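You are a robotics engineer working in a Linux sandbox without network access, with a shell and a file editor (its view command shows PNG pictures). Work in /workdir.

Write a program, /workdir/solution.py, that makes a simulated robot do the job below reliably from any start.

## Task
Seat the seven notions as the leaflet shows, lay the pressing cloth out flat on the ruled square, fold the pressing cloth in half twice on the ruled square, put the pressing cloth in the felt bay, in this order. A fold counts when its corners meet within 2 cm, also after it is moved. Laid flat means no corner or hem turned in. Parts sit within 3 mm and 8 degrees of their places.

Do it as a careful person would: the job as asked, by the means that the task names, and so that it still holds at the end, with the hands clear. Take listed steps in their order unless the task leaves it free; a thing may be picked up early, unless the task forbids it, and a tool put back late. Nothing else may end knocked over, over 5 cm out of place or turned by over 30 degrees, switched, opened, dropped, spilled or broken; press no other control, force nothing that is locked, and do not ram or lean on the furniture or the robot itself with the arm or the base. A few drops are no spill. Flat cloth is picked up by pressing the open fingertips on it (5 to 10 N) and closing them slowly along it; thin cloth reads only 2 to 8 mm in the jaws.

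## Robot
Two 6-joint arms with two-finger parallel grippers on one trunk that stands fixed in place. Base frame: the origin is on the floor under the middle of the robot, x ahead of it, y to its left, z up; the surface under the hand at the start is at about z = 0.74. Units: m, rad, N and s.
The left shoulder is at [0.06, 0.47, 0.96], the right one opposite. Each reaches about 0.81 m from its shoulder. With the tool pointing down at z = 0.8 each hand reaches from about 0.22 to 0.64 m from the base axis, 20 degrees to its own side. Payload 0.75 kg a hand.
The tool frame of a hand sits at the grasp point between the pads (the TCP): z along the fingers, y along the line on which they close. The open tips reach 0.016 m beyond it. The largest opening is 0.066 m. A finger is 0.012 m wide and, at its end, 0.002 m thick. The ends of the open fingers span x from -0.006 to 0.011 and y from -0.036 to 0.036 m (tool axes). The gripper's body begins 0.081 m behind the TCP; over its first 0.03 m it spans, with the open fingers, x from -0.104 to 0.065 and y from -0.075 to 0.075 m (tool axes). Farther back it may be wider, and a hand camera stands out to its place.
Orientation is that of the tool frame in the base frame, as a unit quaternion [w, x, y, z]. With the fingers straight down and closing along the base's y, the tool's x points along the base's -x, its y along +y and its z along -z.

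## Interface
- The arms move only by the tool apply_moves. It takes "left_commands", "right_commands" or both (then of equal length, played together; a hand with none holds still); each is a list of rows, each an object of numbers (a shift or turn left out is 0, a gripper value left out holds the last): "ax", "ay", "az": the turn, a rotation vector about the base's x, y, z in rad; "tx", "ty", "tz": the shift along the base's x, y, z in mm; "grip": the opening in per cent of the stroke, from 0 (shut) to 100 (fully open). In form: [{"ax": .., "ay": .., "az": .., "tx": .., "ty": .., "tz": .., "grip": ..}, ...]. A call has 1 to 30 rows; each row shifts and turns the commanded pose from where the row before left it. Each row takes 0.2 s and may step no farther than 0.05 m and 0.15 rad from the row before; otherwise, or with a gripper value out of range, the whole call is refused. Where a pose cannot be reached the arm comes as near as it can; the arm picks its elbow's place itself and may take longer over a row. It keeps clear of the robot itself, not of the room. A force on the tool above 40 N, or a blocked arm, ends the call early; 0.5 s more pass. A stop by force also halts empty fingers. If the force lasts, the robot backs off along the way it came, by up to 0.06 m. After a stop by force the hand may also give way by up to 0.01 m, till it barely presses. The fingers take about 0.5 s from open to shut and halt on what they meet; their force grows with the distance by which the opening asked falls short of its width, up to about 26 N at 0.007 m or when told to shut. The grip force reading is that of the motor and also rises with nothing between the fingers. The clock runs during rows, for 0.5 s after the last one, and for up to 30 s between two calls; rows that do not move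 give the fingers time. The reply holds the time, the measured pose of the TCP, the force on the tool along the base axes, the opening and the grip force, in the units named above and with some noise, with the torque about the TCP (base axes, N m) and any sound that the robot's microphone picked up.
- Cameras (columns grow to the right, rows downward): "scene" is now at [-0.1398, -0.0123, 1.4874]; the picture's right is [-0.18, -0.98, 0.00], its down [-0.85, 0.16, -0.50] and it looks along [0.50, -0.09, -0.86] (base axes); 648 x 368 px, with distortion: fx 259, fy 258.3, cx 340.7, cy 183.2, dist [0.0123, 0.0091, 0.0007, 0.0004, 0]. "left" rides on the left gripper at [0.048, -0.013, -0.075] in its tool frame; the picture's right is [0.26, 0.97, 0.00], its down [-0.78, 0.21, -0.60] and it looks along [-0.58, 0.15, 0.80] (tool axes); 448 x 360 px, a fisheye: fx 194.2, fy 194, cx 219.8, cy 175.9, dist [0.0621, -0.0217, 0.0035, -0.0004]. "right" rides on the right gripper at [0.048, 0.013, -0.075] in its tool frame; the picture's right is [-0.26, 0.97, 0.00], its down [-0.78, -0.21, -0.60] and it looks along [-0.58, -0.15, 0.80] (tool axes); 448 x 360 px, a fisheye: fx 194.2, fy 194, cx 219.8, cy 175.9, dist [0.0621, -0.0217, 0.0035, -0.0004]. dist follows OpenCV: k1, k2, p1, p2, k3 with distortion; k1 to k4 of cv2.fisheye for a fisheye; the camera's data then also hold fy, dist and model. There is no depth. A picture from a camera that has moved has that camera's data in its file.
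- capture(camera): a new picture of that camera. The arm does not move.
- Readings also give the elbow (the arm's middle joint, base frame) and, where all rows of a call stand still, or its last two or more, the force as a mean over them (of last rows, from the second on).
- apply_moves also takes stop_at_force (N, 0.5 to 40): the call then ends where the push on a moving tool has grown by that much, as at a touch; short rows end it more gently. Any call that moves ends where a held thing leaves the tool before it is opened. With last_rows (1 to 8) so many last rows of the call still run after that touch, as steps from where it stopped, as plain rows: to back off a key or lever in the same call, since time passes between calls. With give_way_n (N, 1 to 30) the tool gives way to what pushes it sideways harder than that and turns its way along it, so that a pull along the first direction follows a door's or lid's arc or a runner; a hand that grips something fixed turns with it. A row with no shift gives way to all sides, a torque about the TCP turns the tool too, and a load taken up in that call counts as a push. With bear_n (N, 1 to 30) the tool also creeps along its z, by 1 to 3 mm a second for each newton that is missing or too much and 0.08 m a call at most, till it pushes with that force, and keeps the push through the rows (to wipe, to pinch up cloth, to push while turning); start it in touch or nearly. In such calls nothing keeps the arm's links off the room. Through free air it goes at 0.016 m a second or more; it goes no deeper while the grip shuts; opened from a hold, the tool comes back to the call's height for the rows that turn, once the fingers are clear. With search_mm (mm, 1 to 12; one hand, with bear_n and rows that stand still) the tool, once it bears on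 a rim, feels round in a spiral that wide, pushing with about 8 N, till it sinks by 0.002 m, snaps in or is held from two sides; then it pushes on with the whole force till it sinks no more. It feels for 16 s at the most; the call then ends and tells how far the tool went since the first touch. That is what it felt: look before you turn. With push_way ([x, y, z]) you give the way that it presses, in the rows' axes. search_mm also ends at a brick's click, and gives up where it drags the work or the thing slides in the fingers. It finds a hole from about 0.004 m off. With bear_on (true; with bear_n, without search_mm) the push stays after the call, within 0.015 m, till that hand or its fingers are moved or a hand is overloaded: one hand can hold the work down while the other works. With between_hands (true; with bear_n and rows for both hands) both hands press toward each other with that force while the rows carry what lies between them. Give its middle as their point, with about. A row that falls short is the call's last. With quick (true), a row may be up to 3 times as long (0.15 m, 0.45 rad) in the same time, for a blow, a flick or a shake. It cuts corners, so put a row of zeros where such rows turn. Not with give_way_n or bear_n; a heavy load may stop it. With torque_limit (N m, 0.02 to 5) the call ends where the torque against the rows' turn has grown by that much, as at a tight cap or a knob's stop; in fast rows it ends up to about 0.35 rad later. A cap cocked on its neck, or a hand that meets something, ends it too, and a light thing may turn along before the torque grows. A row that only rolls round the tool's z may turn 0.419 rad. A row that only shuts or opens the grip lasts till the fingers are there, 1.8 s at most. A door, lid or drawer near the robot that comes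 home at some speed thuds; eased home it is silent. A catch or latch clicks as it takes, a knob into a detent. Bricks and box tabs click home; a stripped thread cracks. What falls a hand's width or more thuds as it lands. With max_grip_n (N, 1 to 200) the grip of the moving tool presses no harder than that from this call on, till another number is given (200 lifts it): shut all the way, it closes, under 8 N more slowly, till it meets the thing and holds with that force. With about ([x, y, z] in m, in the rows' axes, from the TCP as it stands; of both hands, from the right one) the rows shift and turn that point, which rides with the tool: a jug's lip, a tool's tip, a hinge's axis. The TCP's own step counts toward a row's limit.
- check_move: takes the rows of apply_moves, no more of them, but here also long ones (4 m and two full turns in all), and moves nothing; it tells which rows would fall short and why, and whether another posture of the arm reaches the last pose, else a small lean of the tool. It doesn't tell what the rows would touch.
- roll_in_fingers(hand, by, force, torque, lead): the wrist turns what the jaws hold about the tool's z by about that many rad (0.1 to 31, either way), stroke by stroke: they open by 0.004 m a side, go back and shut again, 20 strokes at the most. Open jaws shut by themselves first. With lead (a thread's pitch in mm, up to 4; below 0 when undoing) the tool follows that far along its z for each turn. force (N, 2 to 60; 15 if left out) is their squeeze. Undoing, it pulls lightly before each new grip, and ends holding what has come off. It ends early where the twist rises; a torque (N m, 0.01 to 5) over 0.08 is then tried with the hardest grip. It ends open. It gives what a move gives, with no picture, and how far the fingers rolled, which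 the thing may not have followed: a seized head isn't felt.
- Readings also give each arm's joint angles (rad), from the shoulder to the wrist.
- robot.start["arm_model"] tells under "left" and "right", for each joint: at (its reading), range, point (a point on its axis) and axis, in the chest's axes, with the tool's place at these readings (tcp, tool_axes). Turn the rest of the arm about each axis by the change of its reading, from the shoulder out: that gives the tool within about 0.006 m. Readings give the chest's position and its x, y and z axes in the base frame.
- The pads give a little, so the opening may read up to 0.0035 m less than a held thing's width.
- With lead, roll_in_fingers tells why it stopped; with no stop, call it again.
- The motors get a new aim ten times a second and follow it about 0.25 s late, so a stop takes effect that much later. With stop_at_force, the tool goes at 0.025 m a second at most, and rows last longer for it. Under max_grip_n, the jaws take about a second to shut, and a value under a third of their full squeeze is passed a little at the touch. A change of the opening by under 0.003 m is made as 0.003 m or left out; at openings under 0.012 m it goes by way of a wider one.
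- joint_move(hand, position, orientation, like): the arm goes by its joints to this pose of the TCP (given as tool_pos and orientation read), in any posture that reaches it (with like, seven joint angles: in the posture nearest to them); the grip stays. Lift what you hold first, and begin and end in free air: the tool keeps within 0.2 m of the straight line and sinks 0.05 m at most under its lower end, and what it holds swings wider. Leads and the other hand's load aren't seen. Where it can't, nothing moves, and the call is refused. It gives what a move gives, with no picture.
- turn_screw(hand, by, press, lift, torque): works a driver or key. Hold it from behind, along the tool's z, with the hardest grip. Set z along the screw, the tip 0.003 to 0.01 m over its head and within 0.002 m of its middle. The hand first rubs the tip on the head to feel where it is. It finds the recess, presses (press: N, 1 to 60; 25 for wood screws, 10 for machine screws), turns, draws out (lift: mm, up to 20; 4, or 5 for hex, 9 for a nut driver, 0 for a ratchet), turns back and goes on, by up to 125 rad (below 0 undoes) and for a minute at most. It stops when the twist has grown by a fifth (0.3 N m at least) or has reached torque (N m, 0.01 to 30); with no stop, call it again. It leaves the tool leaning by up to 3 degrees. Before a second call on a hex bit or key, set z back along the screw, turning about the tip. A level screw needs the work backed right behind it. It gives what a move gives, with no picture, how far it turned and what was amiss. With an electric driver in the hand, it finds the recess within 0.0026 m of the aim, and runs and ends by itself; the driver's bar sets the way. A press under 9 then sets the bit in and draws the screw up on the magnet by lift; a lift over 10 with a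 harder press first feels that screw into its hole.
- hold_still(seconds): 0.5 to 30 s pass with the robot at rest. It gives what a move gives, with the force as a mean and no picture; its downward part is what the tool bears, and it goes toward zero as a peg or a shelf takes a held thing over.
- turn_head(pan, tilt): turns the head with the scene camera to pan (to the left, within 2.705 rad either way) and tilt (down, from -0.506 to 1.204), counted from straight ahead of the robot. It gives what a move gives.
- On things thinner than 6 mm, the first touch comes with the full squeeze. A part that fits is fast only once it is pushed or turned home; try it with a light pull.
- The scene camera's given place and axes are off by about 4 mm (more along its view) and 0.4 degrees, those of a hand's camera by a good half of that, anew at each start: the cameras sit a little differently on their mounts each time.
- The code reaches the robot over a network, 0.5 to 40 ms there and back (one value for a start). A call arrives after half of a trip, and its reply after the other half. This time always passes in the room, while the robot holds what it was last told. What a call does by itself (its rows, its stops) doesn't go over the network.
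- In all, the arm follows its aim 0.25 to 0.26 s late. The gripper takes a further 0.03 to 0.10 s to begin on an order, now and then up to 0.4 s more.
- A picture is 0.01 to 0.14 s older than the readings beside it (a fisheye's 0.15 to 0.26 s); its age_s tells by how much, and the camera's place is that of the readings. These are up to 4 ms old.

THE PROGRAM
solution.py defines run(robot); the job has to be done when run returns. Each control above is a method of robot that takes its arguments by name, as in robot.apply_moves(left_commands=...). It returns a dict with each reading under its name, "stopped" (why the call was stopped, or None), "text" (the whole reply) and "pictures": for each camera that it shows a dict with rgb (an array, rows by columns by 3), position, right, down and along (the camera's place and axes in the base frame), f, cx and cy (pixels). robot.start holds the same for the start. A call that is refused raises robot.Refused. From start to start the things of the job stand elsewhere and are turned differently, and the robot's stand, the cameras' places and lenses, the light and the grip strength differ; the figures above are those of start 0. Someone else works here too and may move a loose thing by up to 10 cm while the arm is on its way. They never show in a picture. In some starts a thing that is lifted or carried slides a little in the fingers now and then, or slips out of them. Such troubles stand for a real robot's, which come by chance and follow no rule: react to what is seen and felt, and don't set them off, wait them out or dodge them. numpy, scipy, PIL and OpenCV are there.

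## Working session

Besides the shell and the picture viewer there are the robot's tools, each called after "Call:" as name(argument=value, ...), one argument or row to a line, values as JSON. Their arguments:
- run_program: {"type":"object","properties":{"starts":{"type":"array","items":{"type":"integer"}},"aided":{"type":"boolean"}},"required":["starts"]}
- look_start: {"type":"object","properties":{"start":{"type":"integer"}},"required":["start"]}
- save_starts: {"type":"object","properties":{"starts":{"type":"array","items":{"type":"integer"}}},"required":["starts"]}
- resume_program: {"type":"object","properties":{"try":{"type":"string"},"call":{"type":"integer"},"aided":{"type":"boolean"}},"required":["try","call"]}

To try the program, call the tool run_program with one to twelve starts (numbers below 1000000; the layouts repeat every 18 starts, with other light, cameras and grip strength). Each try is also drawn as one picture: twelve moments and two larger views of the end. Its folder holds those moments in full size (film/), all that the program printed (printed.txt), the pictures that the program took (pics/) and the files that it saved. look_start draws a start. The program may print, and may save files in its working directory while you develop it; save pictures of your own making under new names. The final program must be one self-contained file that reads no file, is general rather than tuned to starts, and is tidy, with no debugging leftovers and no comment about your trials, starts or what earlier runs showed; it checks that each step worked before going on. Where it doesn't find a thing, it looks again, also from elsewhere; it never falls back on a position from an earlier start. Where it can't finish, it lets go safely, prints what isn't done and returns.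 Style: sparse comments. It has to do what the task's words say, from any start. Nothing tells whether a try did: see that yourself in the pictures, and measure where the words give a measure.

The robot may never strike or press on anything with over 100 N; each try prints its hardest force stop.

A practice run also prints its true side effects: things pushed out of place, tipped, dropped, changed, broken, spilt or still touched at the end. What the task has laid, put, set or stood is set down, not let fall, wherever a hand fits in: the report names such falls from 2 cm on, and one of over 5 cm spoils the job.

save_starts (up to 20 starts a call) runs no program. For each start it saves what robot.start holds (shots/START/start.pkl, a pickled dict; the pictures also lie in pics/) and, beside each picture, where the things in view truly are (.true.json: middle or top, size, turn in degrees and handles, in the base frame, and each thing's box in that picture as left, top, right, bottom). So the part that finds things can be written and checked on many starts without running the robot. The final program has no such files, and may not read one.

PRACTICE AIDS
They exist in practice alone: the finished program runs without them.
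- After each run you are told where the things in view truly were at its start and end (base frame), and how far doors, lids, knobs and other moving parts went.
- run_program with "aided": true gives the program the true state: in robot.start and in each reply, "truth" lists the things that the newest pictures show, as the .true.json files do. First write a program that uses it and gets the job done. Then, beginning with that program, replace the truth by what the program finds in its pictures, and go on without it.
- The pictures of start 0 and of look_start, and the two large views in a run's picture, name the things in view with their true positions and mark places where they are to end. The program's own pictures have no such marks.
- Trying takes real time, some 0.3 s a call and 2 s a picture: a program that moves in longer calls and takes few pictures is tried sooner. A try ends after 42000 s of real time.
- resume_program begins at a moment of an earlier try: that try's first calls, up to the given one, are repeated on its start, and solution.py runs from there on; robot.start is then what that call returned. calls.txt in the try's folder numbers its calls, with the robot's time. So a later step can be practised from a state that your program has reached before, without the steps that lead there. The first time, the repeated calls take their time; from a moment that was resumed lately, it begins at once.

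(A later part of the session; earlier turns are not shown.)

```bash
cd /workdir; python3 - <<'E'
def sub(f,a,b):
    s=open(f).read(); assert a in s,(f,a); open(f,'w').write(s.replace(a,b))
f='src/h_fold.py'
s=open(f).read()
a=s.index("    def turn_onto"); b=s.index("        done = rig.play(paths)")
s=s[:a]+'''    def arc(self, arm, end, swing, roll):
        start, pages = at_height(tip_of(arm), TABLE), np.linspace(0, np.pi, 50)[1:]
        return [self.leaning(arm, start + (end - start) * t + UP * (0.03 * (1 - t) + 0.08 * np.sin(page)),
                             1.0 - 0.05 * t + 0.2 * np.sin(page), 0, roll * page / np.pi, swing * t ** 2)
                for page, t in zip(pages, (1 - np.cos(pages)) / 2)]

    def turn_onto(self, far):
        rig, paths, releases = self.rig, {}, {}
        widths = np.linspace(0, 0.016, 4)[1:]
        for arm, hold in self.holds.items():
            end = far[arm] + hold - self.ahead * (2 * hold @ self.ahead + 0.009) + UP * (0.018 if arm is rig.left else 0.013)
            swing = next((swing for swing in np.arange(0, 0.8, 0.05)
                          if arm.reaches(self.leaning(arm, end, 0.95, 0, np.pi, swing), REACH)), 0.8)
            q = arm.q
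            for pose in self.arc(arm, end, swing, np.pi)[::4]:
                q = arm.solve(pose, q)
            roll = np.pi - max(0, abs(q[-1]) + 0.12 - arm.limits[-1, 1])
            paths[arm] = self.arc(arm, end, swing, roll)
            releases[arm] = [self.leaning(arm, end, 0.95, width, roll, swing) for width in widths]
'''+s[b:]
open(f,'w').write(s)
E
./p.sh e66.py 129 'Q=dict(first=4,last=4,pics=1)'
```

```text
(no output)
```

Call:
resume_program(
  try="129_start3",
  call=635,
  aided=true,
)

```text
start 3: the program ran to its end; ended at 1045 s after 26 calls; force stops 0; side effects: none; picture: runs/130_start3/film.png
truly, at the start (base frame, m): blue cotton reel middle [0.334, 0.115, 0.764], turned -46.0 degrees; red cotton reel middle [0.315, 0.236, 0.764], turned -20.0 degrees; black cotton reel middle [0.345, 0.179, 0.764], turned -22.0 degrees; tailors thimble middle [0.392, 0.263, 0.755], turned -48.0 degrees; round tape measure middle [0.455, 0.065, 0.751], turned -150.0 degrees; little pincushion middle [0.266, 0.125, 0.763], turned 104.0 degrees; chalk pen middle [0.252, 0.062, 0.776], turned -48.0 degrees; pressing cloth middle [0.52, 0.241, 0.756], its own corners [[0.473, 0.346, 0.741], [0.46, 0.2, 0.74], [0.578, 0.187, 0.741], [0.589, 0.336, 0.741]], 30% lying open; ruled square top [0.4, -0.18, 0.74], turned -90.0 degrees; felt bay top [0.475, -0.515, 0.748], turned -90.0 degrees; pink notions tray middle [0.312, 0.165, 0.746], turned -90.0 degrees; leaflet middle [0.701, -0.163, 0.873], turned -93.0 degrees; wooden fitting tray middle [0.41, -0.515, 0.758], turned -90.0 degrees
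truly, at the end (base frame, m): blue cotton reel middle [0.321, -0.426, 0.768], turned 120.0 degrees; red cotton reel middle [0.321, -0.486, 0.768], turned -150.0 degrees; black cotton reel middle [0.321, -0.545, 0.768], turned -144.0 degrees; tailors thimble middle [0.32, -0.606, 0.759], turned 168.0 degrees; round tape measure middle [0.262, -0.435, 0.759], turned -90.0 degrees; little pincushion middle [0.262, -0.52, 0.767], turned 28.0 degrees; chalk pen middle [0.262, -0.601, 0.78], turned -138.0 degrees; pressing cloth middle [0.381, -0.139, 0.742], its own corners [[0.535, -0.212, 0.742], [0.535, -0.206, 0.741], [0.244, -0.209, 0.741], [0.24, -0.21, 0.741]], 51% lying open; ruled square top [0.4, -0.18, 0.74], turned -90.0 degrees; felt bay top [0.474, -0.515, 0.748], turned -90.0 degrees; wooden fitting tray middle [0.409, -0.515, 0.758], turned -90.0 degrees; pink notions tray middle [0.31, 0.159, 0.746], turned -91.0 degrees
state known False
4 turned [[147, -32, 2], [146, -27, 1], [-150, -32, 1], [-149, -32, 2]] top z 11 [0.0, 0.0]
gaps {'01': (5, 5), '23': (1, 1)}
   open 0.51 area 0.501 [([-165, 119], 11), ([-149, -29], 0), ([148, -28], 1), ([134, 117], 2)]
== call 4 t 1009.5 turned
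7 loose_corner [-150, -32]
   [call 17 stop] None ["left hand out of reach, approached as far as the arm can: row 4 (row 4: the arm would meet the robot's body; short by 0.003 m and 0.0 rad)"]
17 pinch_edge False
21 raise_end [[135, -32, 2], [135, -26, 1], [-156, -29, 1], [-160, -30, 1]] top z 11 [44.2, 45.2]
      tips [[-143, 107, 44], [-123, -19, 53]] False
26 end [[135, -32, 2], [135, -26, 1], [-156, -29, 1], [-160, -30, 1]] top z 11 [30.3, 30.3]
gaps {'01': (6, 6), '23': (4, 4)}
   open 0.51 area 0.513 [([-176, 123], 12), ([-160, -28], 2), ([138, -28], 2), ([128, 118], 3)]
== call 26 t 1044.8 end
```

```bash
cd /workdir; ./v2.sh 130 2: held
```

```text
Traceback (most recent call last):
  File "/workdir/hw.py", line 4, in <module>
    show('a',montage([label(big(upright(v)[120:,90:370],1.3),f'{v.call} {v.tag}') for v in V],4,1.0))
             ~~~~~~~^^^^^^^^^^^^^^^^^^^^^^^^^^^^^^^^^^^^^^^^^^^^^^^^^^^^^^^^^^^^^^^^^^^^^^^^^^^^^^^^
  File "/workdir/mont.py", line 3, in montage
    h=max(i.shape[0] for i in ims); w=max(i.shape[1] for i in ims)
ValueError: max() iterable argument is empty
```

View /workdir/view/a.png

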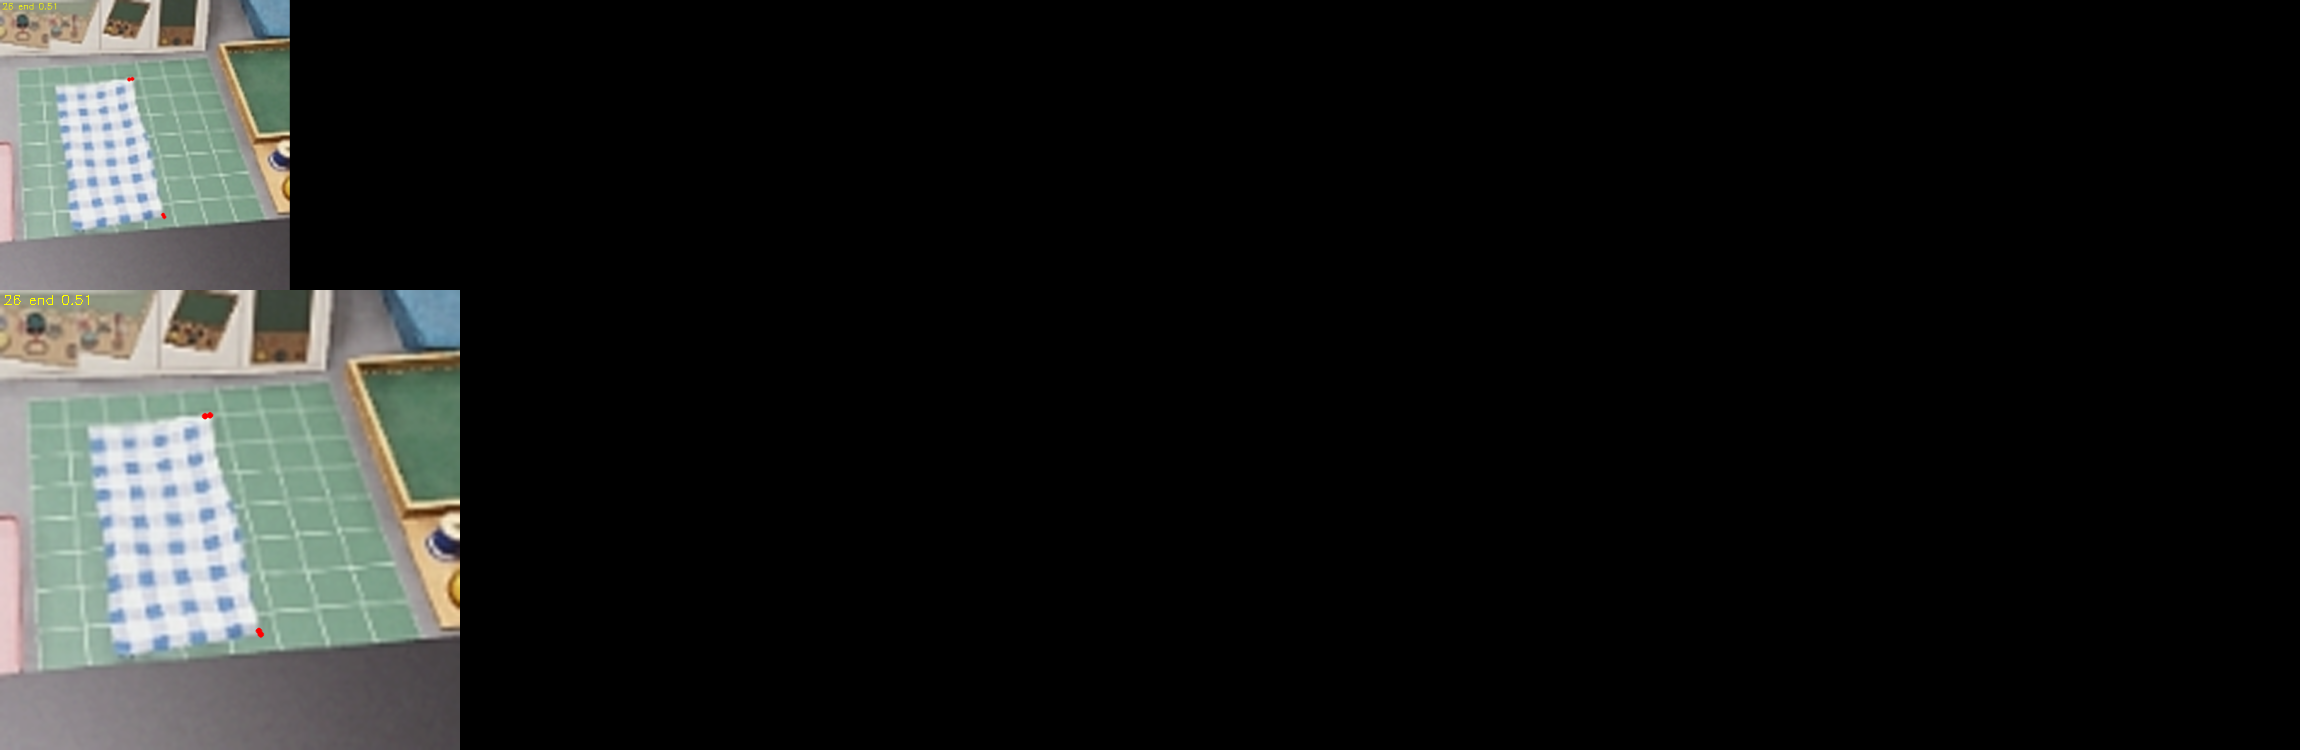

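```bash
cd /workdir && wc -l src/*.py && cat e66.py && cat p.sh && cat build.py
```

```text
   269 src/a_geometry.py
   281 src/b_robot.py
   144 src/c_mat.py
   189 src/d_cloth_sight.py
   126 src/e_tray_sight.py
   144 src/f_notion_sight.py
   391 src/f_notions.py
   351 src/g_cloth.py
   248 src/h_fold.py
  2143 total
def tell(rig,tag):
    cloth=survey(rig); C=cloth.sheet(); brief(tag); gaps(rig); print('   open',SPY.truth['pressing cloth']['lies_open'],'area',round(cloth.area/0.09,3),C and [(mm(c.p)[:2],round(1e3*c.short)) for c in C]); mark(rig,tag)
    T=own(rig); g=sorted(int(1e3*length(a-b)) for a,b in itertools.combinations(T,2) if length(a-b)<0.1); g=g[-1:] if len(g)>2 else g; BRIEF2.append(f"{SPY.n} {tag} {SPY.truth['pressing cloth']['lies_open']} {g}"); return C
BRIEF2=[]
def say(name,f=lambda r:r):
    o=globals()[name]
    def g(*a,**k):
        r=o(*a,**k); print(SPY.n,name,None if r is None else f(r)); return r
    globals()[name]=g
say('loose_corner',lambda p:mm(p)[:2]); say('close_look',lambda c:(mm(c.p)[:2],round(1e3*c.short))); say('sweep_out'); say('pinch_edge')
def after(cls,name,pics=False):
    f=getattr(cls,name)
    def g(*a,**k):
        r=f(*a,**k); brief(name); print('      tips',[mm(tip_of(x)) for x in RIG.arms],r)
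        if pics: [keep('held',RIG.look(x)) for x in RIG.arms]
        return r
    setattr(cls,name,g)
_grip=Rig.grip
def grip(s,*a,**k):
    if sys._getframe(1).f_code.co_name=='take' and Q.get('pics'): [keep('held shut',s.look(x)) for x in s.arms]
    return _grip(s,*a,**k)
Rig.grip=grip
_settle=Rig.settle
def settle(s,*a,**k):
    r=_settle(s,*a,**k)
    if sys._getframe(1).f_code.co_name in('take','turn_onto'):
        print('   ',SPY.n,'settled',r,[mm(x.pose([0,0,TIP])-x.pose.R[:,1]*np.sign(x.pose.R[2,1])*x.width/2) for x in s.arms])
        if Q.get('pics'): [keep('held in',s.look(x)) for x in s.arms]; brief('in')
    return r
Rig.settle=settle
say('lay_out'); say('release_cloth'); say('shift_corner'); say('take_two_corners'); after(Crease,'take'); after(Page,'raise_end'); after(Page,'take')
def body(robot):
    try: chain(robot)
    finally:
        if Q.get('brief'): BRIEF.append(' | '.join(BRIEF2))
def chain(robot):
    exec(Q.get('do',''),globals())
    rig,L,R=begin(robot) if 'STATE' not in globals() else resume(robot)
    S=Q.get('first',0); E=Q.get('last',9)
    global NOTIONS
    if S<0: NOTIONS=seat_notions(rig); make_room(rig,NOTIONS); mark(rig,'seated'); BRIEF2.append(f'{SPY.n} seated {rig.cloth_y:.3f}')
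    if S<=0: print(hang_and_lay(rig)); tell(rig,'laid')
    if S<=1<=E: print(smooth(rig) is not None)
    if S<=2<=E:
        C=tell(rig,'flat')
        if not first_fold(rig): rig.let_go(rig.arms,0.03); E=0
    if S<=3<=E: C=tell(rig,'fold1'); print(turn_strip(rig,C))
    if S<=4<=E:
        C=tell(rig,'turned')
        if not second_fold(rig,C): rig.let_go(rig.arms,0.03); E=0
    if S<=5<=E:
        C=tell(rig,'fold2'); find_tray(rig,NOTIONS); print(stow(rig,C))
    tell(rig,'end')
#!/bin/bash
# p.sh eN.py RUN 'params'
cd /workdir; (echo "$3"; cat $1) > ep.py; ./x.sh ep.py $2
import sys, glob, pickle
src="\n\n".join(open(f).read() for f in sorted(glob.glob('/workdir/src/*.py')))
if len(sys.argv)>1:
    src+="\n\n"+open('/workdir/devhook.py').read()+"\n\n"
    if len(sys.argv)>2:
        A=[pickle.load(open(f,'rb'))[1] for r in sys.argv[2].split(',') for f in glob.glob(f'/workdir/runs/{r}*/log.pkl')]
        src+="STATE="+repr(A[0][max(A[0])])+"\nSTATES_AT="+repr({s['clock']:s for S in A for s in S.values() if 'clock' in s})+"\n"
    src+=open(sys.argv[1]).read()
open('/workdir/solution.py','w').write(src)
compile(src,'solution','exec')
```

```bash
cd /workdir && cat src/h_fold.py
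```

```text
def apart(poses, width=0.0):
    a, b = poses.values()
    return min(clearance(a, width, hand_solids(b)), clearance(b, width, hand_solids(a)))


def lengthwise(corners):
    return unit(corners[2].p + corners[3].p - corners[0].p - corners[1].p)


class Crease:
    """Pinches up both ends of the middle line, lets the halves hang together and lays them down trailing."""

    WIDTH = 0.042
    DROP = 0.138

    def __init__(self, rig, left, right):
        self.rig = rig
        self.along = unit(at_height(right - left, 0))
        self.ahead = np.cross(UP, self.along)
        self.ends = {rig.left: at_height(left, TABLE), rig.right: at_height(right, TABLE)}
        self.finish = (rig.mat([max(0.285 - rig.mat.p[0], -0.125), 0, 0]) - (left + right) / 2) @ self.ahead
        self.start = (rig.mat([0.155, 0, 0]) - (left + right) / 2) @ self.ahead
        for least in np.arange(0.1, 0.7, 0.03):
            self.poses = {arm: self.astride(arm, least) for arm in rig.arms}
            if apart(self.poses, OPENING) > 0.02:
                break

    def astride(self, arm, least):
        inward = arm.side * self.along
        poses = [touching(self.ends[arm] + 0.016 * inward, bearing(inward), lean) for lean in np.arange(least, 0.72, 0.03)]
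        return next((pose for pose in poses if arm.reaches(pose, REACH)), poses[-1])

    def at(self, x, z, back=0.0):
        poses = {}
        for arm, pose in self.poses.items():
            tip = pose([0, 0, TIP]) + self.ahead * x + UP * z - arm.side * self.along * 0.002
            yaw, lean = yaw_and_lean(pose.R)
            for more in np.arange(0, 0.5, 0.02):
                R = tool_axes(yaw, lean + (more * heading(arm.outward(tip)) + back * self.ahead)[:2])
                poses[arm] = Pose(tip - R @ [0, 0, TIP], R)
                if arm.reaches(poses[arm]):
                    break
        return poses

    def carry(self, *stations):
        poses = [self.at(*station) for station in stations]
        return self.rig.move({arm: [station[arm] for station in poses] for arm in self.poses}, 0.012)

    def take(self):
        gather(self.rig, self.poses, self.WIDTH, 8.0)
        return self.carry((0, 0.03)) and all(map(holds_cloth, self.poses))

    def lay(self):
        rig, drop = self.rig, self.DROP
        if not self.carry((0, drop + 0.02), (self.start, drop + 0.025, 0.38)):
            return False
        rig.pause(1.0)
        path = [(0.0, drop + 0.007), (0.4, drop - 0.011), (0.55, drop - 0.027), (0.71, 0.6 * drop), (0.86, 0.33 * drop),
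                (0.96, 0.018), (1.0, 0.012)]
        done = self.carry(*[(self.start + (self.finish - self.start) * t, z, np.interp(t, [0.5, 1], [0.38, 0.2])) for t, z in path])
        rig.let_go(rig.arms, 0.03, 5)
        rig.move({arm: [arm.pose.shifted(UP * z - self.ahead * 0.012) for z in (0.04, 0.1)] for arm in rig.arms}, 0.015)
        return done


def first_fold(rig):
    whole = survey(rig)
    corners = whole.sheet()
    crease = Crease(rig, (corners[0].p + corners[3].p) / 2, (corners[1].p + corners[2].p) / 2)
    hover(rig, crease.poses)
    ends = []
    for arm, guess in crease.ends.items():
        close, inward = close_map(rig, arm), arm.side * crease.along
        cloth = close if close.view.sure and close.hem_near(guess, inward) is not None else whole
        hem = cloth.hem_near(guess, inward)
        if hem is None:
            return False
        ends.append(cloth.band_edge(hem, inward, whole.blue_side(crease.ahead)))
    crease = Crease(rig, *ends)
    return crease.take() and crease.lay()


def turn_strip(rig, corners):
    """Turns the once folded cloth a quarter turn under two fingertips, so that its fold lies on the left."""
    goal = rig.mat([max(0.4 - rig.mat.p[0], -0.015), 0.04 + rig.cloth_y, 0])
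    centre = at_height(np.mean([corner.p for corner in corners], 0), TABLE)
    angle = wrap(bearing(rig.mat.R[:, 0]) - bearing(corners[0].p + corners[3].p - corners[1].p - corners[2].p))
    paths = {}
    for arm, corner, middle in zip(rig.arms, corners, (0.6, 0.2)):
        spot = at_height(corner.p + np.array([0.04, 0.035]) @ corner.hems[::-arm.side], TABLE)
        paths[arm] = [fingertip(arm, centre + (goal - centre) * min(1, 1.6 * t)
                                + turn(UP * angle * t) @ (spot - centre) * (1 + 0.02 * min(1, 4 * t)),
                                arm.outward(spot) + angle * (t - middle)) for t in np.linspace(0, 1, 28)]
    return draw_along(rig, paths)


def pinch_edge(rig, spots, bite, opening, shut, lean, load):
    """Closes on hems from outside while the finger on the cloth stays put, which keeps the layers together.

    spots gives each hand its point on the hem, the direction into the cloth and its yaw.
    """
    def at(arm, width):
        p, inward, yaw = spots[arm]
        return touching(at_height(p, TABLE) + inward * (bite + 0.004 * (1 - width / opening) - width / 2), yaw, lean)

    poses = {arm: at(arm, opening) for arm in spots}
    hover(rig, poses)
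    for arm in spots:
        look_on_mat(rig, arm)
    widths = np.linspace(opening, shut, int((opening - shut) / 0.004) + 1)[1:]
    return press(rig, poses, dict.fromkeys(spots, opening), load) and rig.play(
        {arm: [at(arm, width) for width in widths] for arm in spots}, dict.fromkeys(spots, widths), load)


def look_down(rig, p, ahead, height=0.001):
    """The cloth round p as the right camera shows it from above."""
    rig.make_way(rig.right)
    spot = at_height(p, TABLE + 0.06) - ahead * np.clip(p[0] - 0.46, 0, 0.06)
    hover(rig, {rig.right: fingertip(rig.right, spot, bearing(ahead))})
    return close_map(rig, rig.right, height)


def loose_corner(rig, p, inward, height=0.001):
    """Where the corners on the strip's right side lie, seen from close by; inward runs along the strip."""
    ahead = inward * np.sign(inward @ rig.mat.R[:, 0])
    cloth, left = look_down(rig, p, ahead, height), np.cross(UP, ahead)
    for way, along in ((left, 0.025 * inward), (inward, 0.016 * left)):
        hem = cloth.hem_near(p + along, way, 0.011)
        p = p if hem is None else hem - along
    return at_height(p, TABLE)


class Page:
    """Takes the near end of the strip from both sides, with a finger under it, and turns it onto the far end."""

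    LEANS = {"left": 1.0, "right": 1.08}
    FROM_END = 0.021
    ENTRY = [(0.003, 0.003), (0.009, 0.003), (0.009, 0.008), (0.018, 0.0035)]
    ARCH = 0.024

    def __init__(self, rig, ahead):
        self.rig, self.ahead = rig, ahead
        self.inward = {arm: arm.side * np.cross(ahead, UP) for arm in rig.arms}

    def leaning(self, arm, tip, lean, width=0.0, page=0.0, swing=0.0):
        """The pose with the lower fingertip at tip, rolled over by the angle page and swung ahead."""
        R = turn(UP * arm.side * swing) @ tool_axes(bearing(self.ahead) + arm.side * page, lean * self.inward[arm][:2])
        return Pose(tip + R[:, 1] * np.sign(R[2, 1]) * width / 2 - R @ [0, 0, TIP], R)

    def raise_end(self, near):
        """Arches the end, which then stays clear of the mat."""
        rig = self.rig
        spots = {arm: (near[arm] + 0.014 * way, self.ahead, bearing(way)) for arm, way in self.inward.items()}
        done = pinch_edge(rig, spots, 0.057, OPENING, self.ARCH, 0.55, 7.0)
        rig.move({arm: arm.pose.shifted(UP * 0.004) for arm in rig.arms}, 0.004)
        rig.let_go(rig.arms, self.ARCH + 0.02, 2)
        lift(rig, *rig.arms)
        return done

    def take(self, near):
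        rig = self.rig

        def at(depth, z, width=OPENING):
            return {arm: self.leaning(arm, near[arm] + self.FROM_END * self.ahead + depth * way + UP * z,
                                      np.interp(width, [0.02, OPENING], [0.9, self.LEANS[arm.name]]), width)
                    for arm, way in self.inward.items()}

        hover(rig, at(-0.02, 0))
        for arm in rig.arms:
            look_on_mat(rig, arm)
        rig.move(at(-0.016, 0.009), 0.02)
        rig.settle(at(-0.01, 0.0035), 0.001)
        for depth, z in self.ENTRY:
            rig.move(at(depth, z), 0.003)
        rig.settle(at(depth, z), 0.003)
        widths = np.linspace(OPENING, 0, 15)[1:]
        poses = [at(depth, z + (OPENING - width) * 0.1, width) for width in widths]
        rig.play({arm: [pose[arm] for pose in poses] for arm in rig.arms}, dict.fromkeys(rig.arms, widths))
        rig.grip(dict.fromkeys(rig.arms, 0.0))
        self.holds = {arm: at_height(tip_of(arm), TABLE) - near[arm] for arm in rig.arms}
        return rig.move(at(depth, 0.03, 0.0), 0.008) and all(map(holds_cloth, rig.arms))

    def arc(self, arm, end, swing, roll):
        start, pages = at_height(tip_of(arm), TABLE), np.linspace(0, np.pi, 50)[1:]
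        return [self.leaning(arm, start + (end - start) * t + UP * (0.03 * (1 - t) + 0.08 * np.sin(page)),
                             1.0 - 0.05 * t + 0.2 * np.sin(page), 0, roll * page / np.pi, swing * t ** 2)
                for page, t in zip(pages, (1 - np.cos(pages)) / 2)]

    def turn_onto(self, far):
        rig, paths, releases = self.rig, {}, {}
        widths = np.linspace(0, 0.016, 4)[1:]
        for arm, hold in self.holds.items():
            end = far[arm] + hold - self.ahead * (2 * hold @ self.ahead + 0.009) + UP * (0.018 if arm is rig.left else 0.013)
            swing = next((swing for swing in np.arange(0, 0.8, 0.05)
                          if arm.reaches(self.leaning(arm, end, 0.95, 0, np.pi, swing), REACH)), 0.8)
            q = arm.q
            for pose in self.arc(arm, end, swing, np.pi)[::4]:
                q = arm.solve(pose, q)
            roll = np.pi - max(0, abs(q[-1]) + 0.12 - arm.limits[-1, 1])
            paths[arm] = self.arc(arm, end, swing, roll)
            releases[arm] = [self.leaning(arm, end, 0.95, width, roll, swing) for width in widths]
        done = rig.play(paths) and all(map(holds_cloth, rig.arms))
        rig.settle({arm: path[-1] for arm, path in paths.items()}, 0.002, 2)
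        rig.play(releases, dict.fromkeys(rig.arms, widths))
        rig.let_go(rig.arms, widths[-1], 1)
        rig.move({arm: [path[-1].shifted(shift) for shift in (0.03 * back + UP * 0.003, 0.04 * back + UP * 0.08)]
                  for arm, path in releases.items() for back in [-unit(at_height(arm.pose.R[:, 2], 0))]}, 0.008)
        rig.play({arm: [arm.true(arm.q * [1, 1, 1, 1, 1, 1 - t]) for t in np.linspace(0, 0.8, 18)] for arm in rig.arms})
        return done


def second_fold(rig, corners):
    ahead = lengthwise(corners)
    page = Page(rig, ahead)
    near = {rig.left: at_height(corners[0].p, TABLE), rig.right: loose_corner(rig, corners[1].p, ahead)}
    if not page.raise_end(near):
        return False
    far = {rig.left: at_height(corners[3].p, TABLE), rig.right: loose_corner(rig, corners[2].p, -ahead)}
    near = {arm: p + 0.015 * ahead + 0.004 * page.inward[arm] for arm, p in near.items()}
    near[rig.right] += np.clip(loose_corner(rig, near[rig.right], ahead, 0.007) - near[rig.right], -0.005, 0.005)
    return page.take(near) and page.turn_onto(far)


def stow(rig, corners):
    """Takes the folded cloth by its loose side and lays it trailing into the felt bay."""
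    arm, ahead = rig.right, unit(corners[0].hems[1] + corners[1].hems[0])
    inward = np.cross(UP, ahead)
    cloth = look_down(rig, corners[1].p + 0.09 * ahead, ahead)
    hem = cloth.hem_near(corners[1].p + 0.095 * ahead, inward)
    if hem is None:
        return False
    pinch_edge(rig, {arm: (hem, inward, bearing(ahead))}, 0.061, OPENING, 0.0, 0.25, 8.0)
    rig.grip({arm: 0.0})
    if not 0.0038 < arm.width < 0.012:
        return False
    start = arm.pose
    rig.move({arm: [start.shifted(UP * 0.03), start.shifted(UP * 0.19 + 0.02 * inward - 0.03 * ahead)]}, 0.012)

    def at(y, z):
        R = tool_axes(bearing(rig.tray.R[:, 0]), [0.1, 0])
        return Pose(rig.tray(BAY + [0.022, y, z]) - R @ [0, 0, TIP], R)

    rig.move({arm: [at(0.095, 0.2), at(0.095, 0.15)]}, 0.018)
    rig.pause(1.0)
    done = rig.move({arm: [at(0.095 - 0.135 * t, z) for t, z in ((0.3, 0.118), (0.5, 0.098), (0.7, 0.065), (0.88, 0.03), (1, 0.008))]}, 0.01)
    rig.let_go([arm], 0.045, 5)
    lift(rig, arm, by=0.08)
    return done
```

```bash
cd /workdir && cat src/b_robot.py
```

```text
JOINTS = [0, 1, 3, 4, 5, 6]
PLAY = np.array([5.0, 10.0, 9.0, 1.0, 2.0, 2.0]) * 1e-3
STIFFNESS = np.array([60.0, 220.0, 250.0, 25.0, 25.0, 10.0])
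# Joint zeros, sag of shoulder and elbow, tool offset, base offset and base yaw.
ARM_SPREAD = np.r_[np.radians([1.5, 1, 1, 4, 3, 3]), 0.01, 0.02, [0.001] * 3, [0.006] * 3, 0.006, 0.006, 0.002, 0.006]
DRAG = 0.45
PAD = np.array([0.003, 0.0, 0.0])
TIP = 0.016
OPENING = 0.066
REACH = 0.575
FINGER_OUTLINE = np.array([[-0.0115, 0.0356, -0.0141], [-0.0009, 0.0326, 0.0153],
                           [0.0089, 0.0329, 0.016], [0.0119, 0.0438, -0.0027]])
BODY = np.array([[[-0.04, -0.075, -0.12], [0.04, 0.075, -0.081]], [[-0.04, -0.04, -0.23], [0.062, 0.04, -0.065]],
                 [[-0.107, -0.035, -0.18], [0, 0.035, -0.095]]])
PLATFORM = Solid(flat_pose(0, 0, 0), [-0.5, -0.8, -0.2], [0.172, 0.8, 0.095])


def finger_points(width, side):
    back, across, outer = lattice(np.r_[0:0.04:0.004, 0.04:0.1:0.01], [0, 0.5, 1], [0, 0.5, 1]).T
    return np.c_[(0.006 + 0.15 * back) * across - (0.004 + 0.36 * back) * (1 - across),
                 side * (width / 2 + outer * np.minimum(0.002 + 0.48 * back, 0.042)), TIP - back]


def hand_points(width):
    """Points on the fingers and on the gripper's body, in the frame of the pads."""
    body = [lattice(*(np.linspace(a, b, n) for a, b, n in zip(*box, (7, 7, 3)))) for box in BODY]
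    return np.concatenate([finger_points(width, side) for side in (1, -1)] + body)


def hand_solids(pose):
    return [Solid(pose, *box) for box in BODY]


def clearance(pose, width, solids):
    points = pose(hand_points(width))
    return min(solid.gap(points) for solid in solids)


def tool_axes(yaw, lean=(0.0, 0.0)):
    """Fingers down with the camera looking toward yaw, then leaning so that they point along lean."""
    return turn([lean[1], -lean[0], 0.0]) @ turn(UP * yaw) @ DOWN


def yaw_and_lean(R):
    angle = np.arccos(np.clip(-R[2, 2], -1, 1))
    lean = unit(R[:2, 2]) * angle
    return bearing(-(turn([-lean[1], lean[0], 0.0]) @ R)[:, 0]), lean


class Arm:
    """An arm whose true pose is learnt from its camera; poses are those of the middle of its pads."""

    def __init__(self, name, start):
        model, chest = start["arm_model"][name], np.array(start["chest position"])
        self.name, self.side = name, 1 if name == "left" else -1
        self.zero = np.array(model["at"])[JOINTS]
        self.limits = np.array(model["range"])[JOINTS]
        self.pivots = np.array(model["point"])[JOINTS] + chest
        self.axes = unit(np.array(model["axis"])[JOINTS])
        u, _, v = np.linalg.svd(np.array(model["tool_axes"]).T)
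        self.rest = Pose(np.array(model["tcp"]) + chest, u @ v)
        self.shoulder = self.pivots[1]
        self.errors, self.doubt = np.zeros(len(ARM_SPREAD)), np.diag(ARM_SPREAD ** 2)
        self.mount_error = np.zeros(3)
        self.slack, self.strain = np.zeros(6), np.zeros(6)
        self.read(start)

    def read(self, reply):
        w, x, y, z = reply[self.name + "_orientation"]
        self.reading = Pose(reply[self.name + "_tool_pos"], Rotation.from_quat([x, y, z, w]).as_matrix())
        angles = np.array(reply[self.name + "_joint angles"])[JOINTS]
        self.q = self.solve(self.reading, angles, lambda q: self.nominal(q)[0])
        self.pose = self.true(self.q)
        self.width = reply[self.name + "_grip_width"]
        self.force = np.array(reply[self.name + "_force"])

    def nominal(self, q):
        R, t, axes, pivots = np.eye(3), np.zeros(3), [], []
        for axis, pivot, angle in zip(self.axes, self.pivots, q - self.zero):
            axes.append(R @ axis)
            pivots.append(R @ pivot + t)
            R = R @ turn(axis * angle)
            t = pivots[-1] - R @ pivot
        pose = Pose(t, R) * self.rest
        return pose, np.vstack([np.cross(axes, pose.p - np.array(pivots)).T, np.array(axes).T])

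    def true(self, q, errors=None):
        e = self.errors if errors is None else errors
        bent = q + e[:6]
        bent[1:3] += e[6:8] * self.nominal(q)[1][2, 1:3]
        return Pose(e[14:17], turn(UP * e[17])) * self.nominal(bent)[0] * Pose(e[8:11] + PAD, turn(e[11:14]))

    def solve(self, goal, q, forward=None):
        forward = forward or self.true
        for _ in range(12):
            miss = forward(q).twist_to(goal)
            if length(miss) < 2e-5:
                break
            J = self.nominal(q)[1]
            q = q + np.clip(np.linalg.solve(J.T @ J + 1e-5 * np.eye(6), J.T @ miss), -0.4, 0.4)
        return q

    def learn(self, twist, info):
        slope = np.stack([self.pose.twist_to(self.true(self.q, self.errors + 1e-5 * e)) / 1e-5
                          for e in np.eye(len(self.errors))], 1)
        info = info @ np.linalg.inv(np.eye(6) + np.diag([0.0005 ** 2] * 3 + [0.002 ** 2] * 3) @ info)
        self.doubt = np.linalg.inv(np.linalg.inv(self.doubt) + slope.T @ info @ slope)
        self.errors = self.errors + self.doubt @ slope.T @ info @ twist
        self.doubt += np.diag((ARM_SPREAD / 50) ** 2)
        self.pose = self.true(self.q)

    def outward(self, p):
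        return bearing(np.asarray(p)[:2] - self.shoulder[:2])

    def lean_to_reach(self, p, limit=REACH):
        """The least outward lean with which the pads get to p."""
        way = heading(self.outward(p))
        for angle in np.radians(np.arange(0, 90, 1.0)):
            if length(p - 0.2 * (way * np.sin(angle) - UP * np.cos(angle)) - self.shoulder) < limit:
                break
        return way[:2] * angle

    def over(self, p, yaw=None):
        p = np.array(p, float)
        return Pose(p, tool_axes(self.outward(p) if yaw is None else yaw, self.lean_to_reach(p)))

    def reaches(self, pose, limit=REACH + 0.008):
        return length(pose([0, 0, -0.2]) - self.shoulder) < limit

    def between(self, a, b, part):
        (yaw_a, lean_a), (yaw_b, lean_b) = yaw_and_lean(a.R), yaw_and_lean(b.R)
        yaw_a, yaw_b = (self.outward(p) + wrap(yaw - self.outward(p)) for p, yaw in ((a.p, yaw_a), (b.p, yaw_b)))
        return Pose(a.p + (b.p - a.p) * part, tool_axes(yaw_a + (yaw_b - yaw_a) * part, lean_a + (lean_b - lean_a) * part))

    def rows(self, poses, loads):
        """Rows through these poses that press down with these loads and allow for friction in the joints and below."""
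        rows, q, slack = [], self.q, self.slack
        last = self.nominal(q + slack + self.strain)[0]
        for pose, before, load in zip(poses, poses[:1] + poses, loads):
            ahead = self.solve(pose, q)
            slack = np.clip(slack + np.clip(8 * (ahead - q), -1.2 * PLAY, 1.2 * PLAY), -PLAY, PLAY)
            J = self.nominal(ahead)[1][:3]
            way = (pose.p - before.p) * [1, 1, 0]
            self.strain = load * (DRAG * way / max(length(way), 0.002) - UP) @ J / STIFFNESS
            q, command = ahead, self.nominal(ahead + slack + self.strain)[0]
            step = last.twist_to(command)
            step /= max(1, length(step[:3]) / 0.049, length(step[3:]) / 0.148)
            last = last.nudged(step)
            rows.append(dict(zip(("tx", "ty", "tz", "ax", "ay", "az"), map(float, step * [1e3, 1e3, 1e3, 1, 1, 1]))))
        return rows, q + slack


class Rig:
    def __init__(self, robot):
        self.robot = robot
        self.left, self.right = self.arms = [Arm(name, robot.start) for name in ("left", "right")]
        self.scene_fix = Pose(np.zeros(3), np.eye(3))
        self.gains = {camera: np.ones(3) for camera in ("scene", "left", "right")}
        self.mat = self.tray = None
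        self.fixtures = []
        self.cloth_y, self.free = 0.0, (-1, 1)

    def take(self, reply):
        for arm in self.arms:
            arm.read(reply)
            if reply["stopped"]:
                arm.slack, arm.strain = np.zeros(6), np.zeros(6)
        self.reply = reply
        return not reply["stopped"] and "out of reach" not in reply["text"]

    def play(self, paths, grips=None, loads=0.0, **options):
        """Runs one pose a row for each arm; False if the call stopped or fell short."""
        count = len(next(iter(paths.values())))
        for first in range(0, count, 30):
            commands, aims = {}, {}
            for arm, poses in paths.items():
                rows, aims[arm] = arm.rows(poses[first:first + 30], np.broadcast_to(loads, count)[first:])
                if grips and arm in grips:
                    for row, width in zip(rows, np.broadcast_to(grips[arm], count)[first:]):
                        row["grip"] = float(np.clip(100 * width / OPENING, 0, 100))
                commands[arm.name + "_commands"] = rows
            done = self.take(self.robot.apply_moves(**commands, **options))
            for arm, aim in aims.items():
                arm.slack, arm.strain = np.clip(aim - arm.q, -PLAY, PLAY) * done, arm.strain * done
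            if not done:
                return False
        return True

    def move(self, routes, step=0.03, grips=None, **options):
        """Takes the arms together along lists of waypoints, easing in and out."""
        routes = {arm: [arm.pose] + (route if isinstance(route, list) else [route]) for arm, route in routes.items()}
        legs = []
        for i in range(len(next(iter(routes.values()))) - 1):
            size = 1e-4
            for arm, route in routes.items():
                swing = 4 * length(route[i].twist_to(arm.between(route[i], route[i + 1], 0.25))[3:])
                size = max(size, length(route[i + 1].p - route[i].p) / step, swing / min(0.11, 8 * step))
            legs.append(size)
        marks = np.r_[0, np.cumsum(legs)]
        speeds = np.ones(int(np.ceil(marks[-1])))
        if marks[-1] * step > 0.012 and step > 0.006:
            speeds = np.r_[0.4, speeds, 0.5, 0.2, 0.05]
        places = np.interp(np.cumsum(speeds) / speeds.sum() * marks[-1], marks, np.arange(len(marks)))
        paths = {arm: [arm.between(route[i], route[i + 1], t - i) for t in places for i in [min(int(t), len(legs) - 1)]]
                 for arm, route in routes.items()}
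        return self.play(paths, grips, **options)

    def settle(self, goals, within=0.0015, tries=4):
        for _ in range(tries):
            misses = {arm: arm.pose.twist_to(goal) for arm, goal in goals.items()}
            off = {arm: goals[arm] for arm, miss in misses.items() if length(miss[:3]) > within or length(miss[3:]) > 0.015}
            if not off:
                return True
            if not self.move(off, step=0.01):
                return False
        return False

    def go(self, arm, route, step=0.03, width=None, within=0.004):
        route = route if isinstance(route, list) else [route]
        done = self.move({arm: route}, step, None if width is None else {arm: width})
        if done:
            self.settle({arm: route[-1]}, within)
        return done

    def grip(self, widths, rows=1, **options):
        """Takes the fingers to these openings, evenly over the rows."""
        commands = {arm.name + "_commands": [{"grip": float(np.clip(100 * w / OPENING, 0, 100))}
                                             for w in np.linspace(arm.width, width, rows + 1)[1:]]
                    for arm, width in widths.items()}
        return self.take(self.robot.apply_moves(**commands, **options))

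    def let_go(self, arms, width, rows=3):
        for _ in range(3):
            self.grip({arm: width for arm in arms}, rows)
            if all(arm.width > width - 0.004 for arm in arms):
                return

    def pause(self, seconds=0.5):
        self.take(self.robot.hold_still(seconds=seconds))

    def look(self, arm):
        self.pause()
        view = View(self.robot.capture(camera=arm.name)["pictures"][arm.name], self.gains[arm.name])
        view.mount = (arm.reading.inverse() * view.pose).shifted(-PAD - arm.mount_error)
        view.opening = arm.width
        return view.placed(arm.pose * view.mount)

    def scene(self):
        view = View(self.robot.capture(camera="scene")["pictures"]["scene"], self.gains["scene"])
        return view.placed(self.scene_fix * view.pose)

    def park(self, *arms):
        routes = {}
        for arm in arms:
            rest = arm.over([0.33, arm.side * 0.5, 1.02], 0.0)
            if length(rest.p - arm.pose.p) > 0.03:
                routes[arm] = [arm.pose.shifted(UP * np.clip(0.9 - arm.pose.p[2], 0, 0.2)), rest]
        if routes:
            self.move(routes, step=0.035)

    def make_way(self, arm):
        self.park(*(other for other in self.arms if other is not arm))


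def tip_of(arm):
    return arm.pose([0, 0, TIP])


def fingers_offset(view):
    """How far the open fingers lie from where the camera's given mount puts them."""
    curves = []
    for side in (1, -1):
        corners = FINGER_OUTLINE * [1, side, 1] - PAD
        for a, b, count in zip(corners, corners[1:], (14, 6, 14)):
            ends = [a + (b - a) * 0.15, b - (b - a) * 0.15]
            curves.append(segment(*ends[::-side], count))
    points, along = joined(curves)
    view, grey = view.placed(view.mount), view.rgb.mean(-1) / 255
    fit = Fit(lambda x: (view.project(points + x), view.project(points + x + 1e-4 * along)),
              lambda uv: rise(sample(grey, uv)), [0.003] * 3, [12, 8, 4, 2], least=0.08)
    return fit.x if fit.good.mean() > 0.7 else None
```

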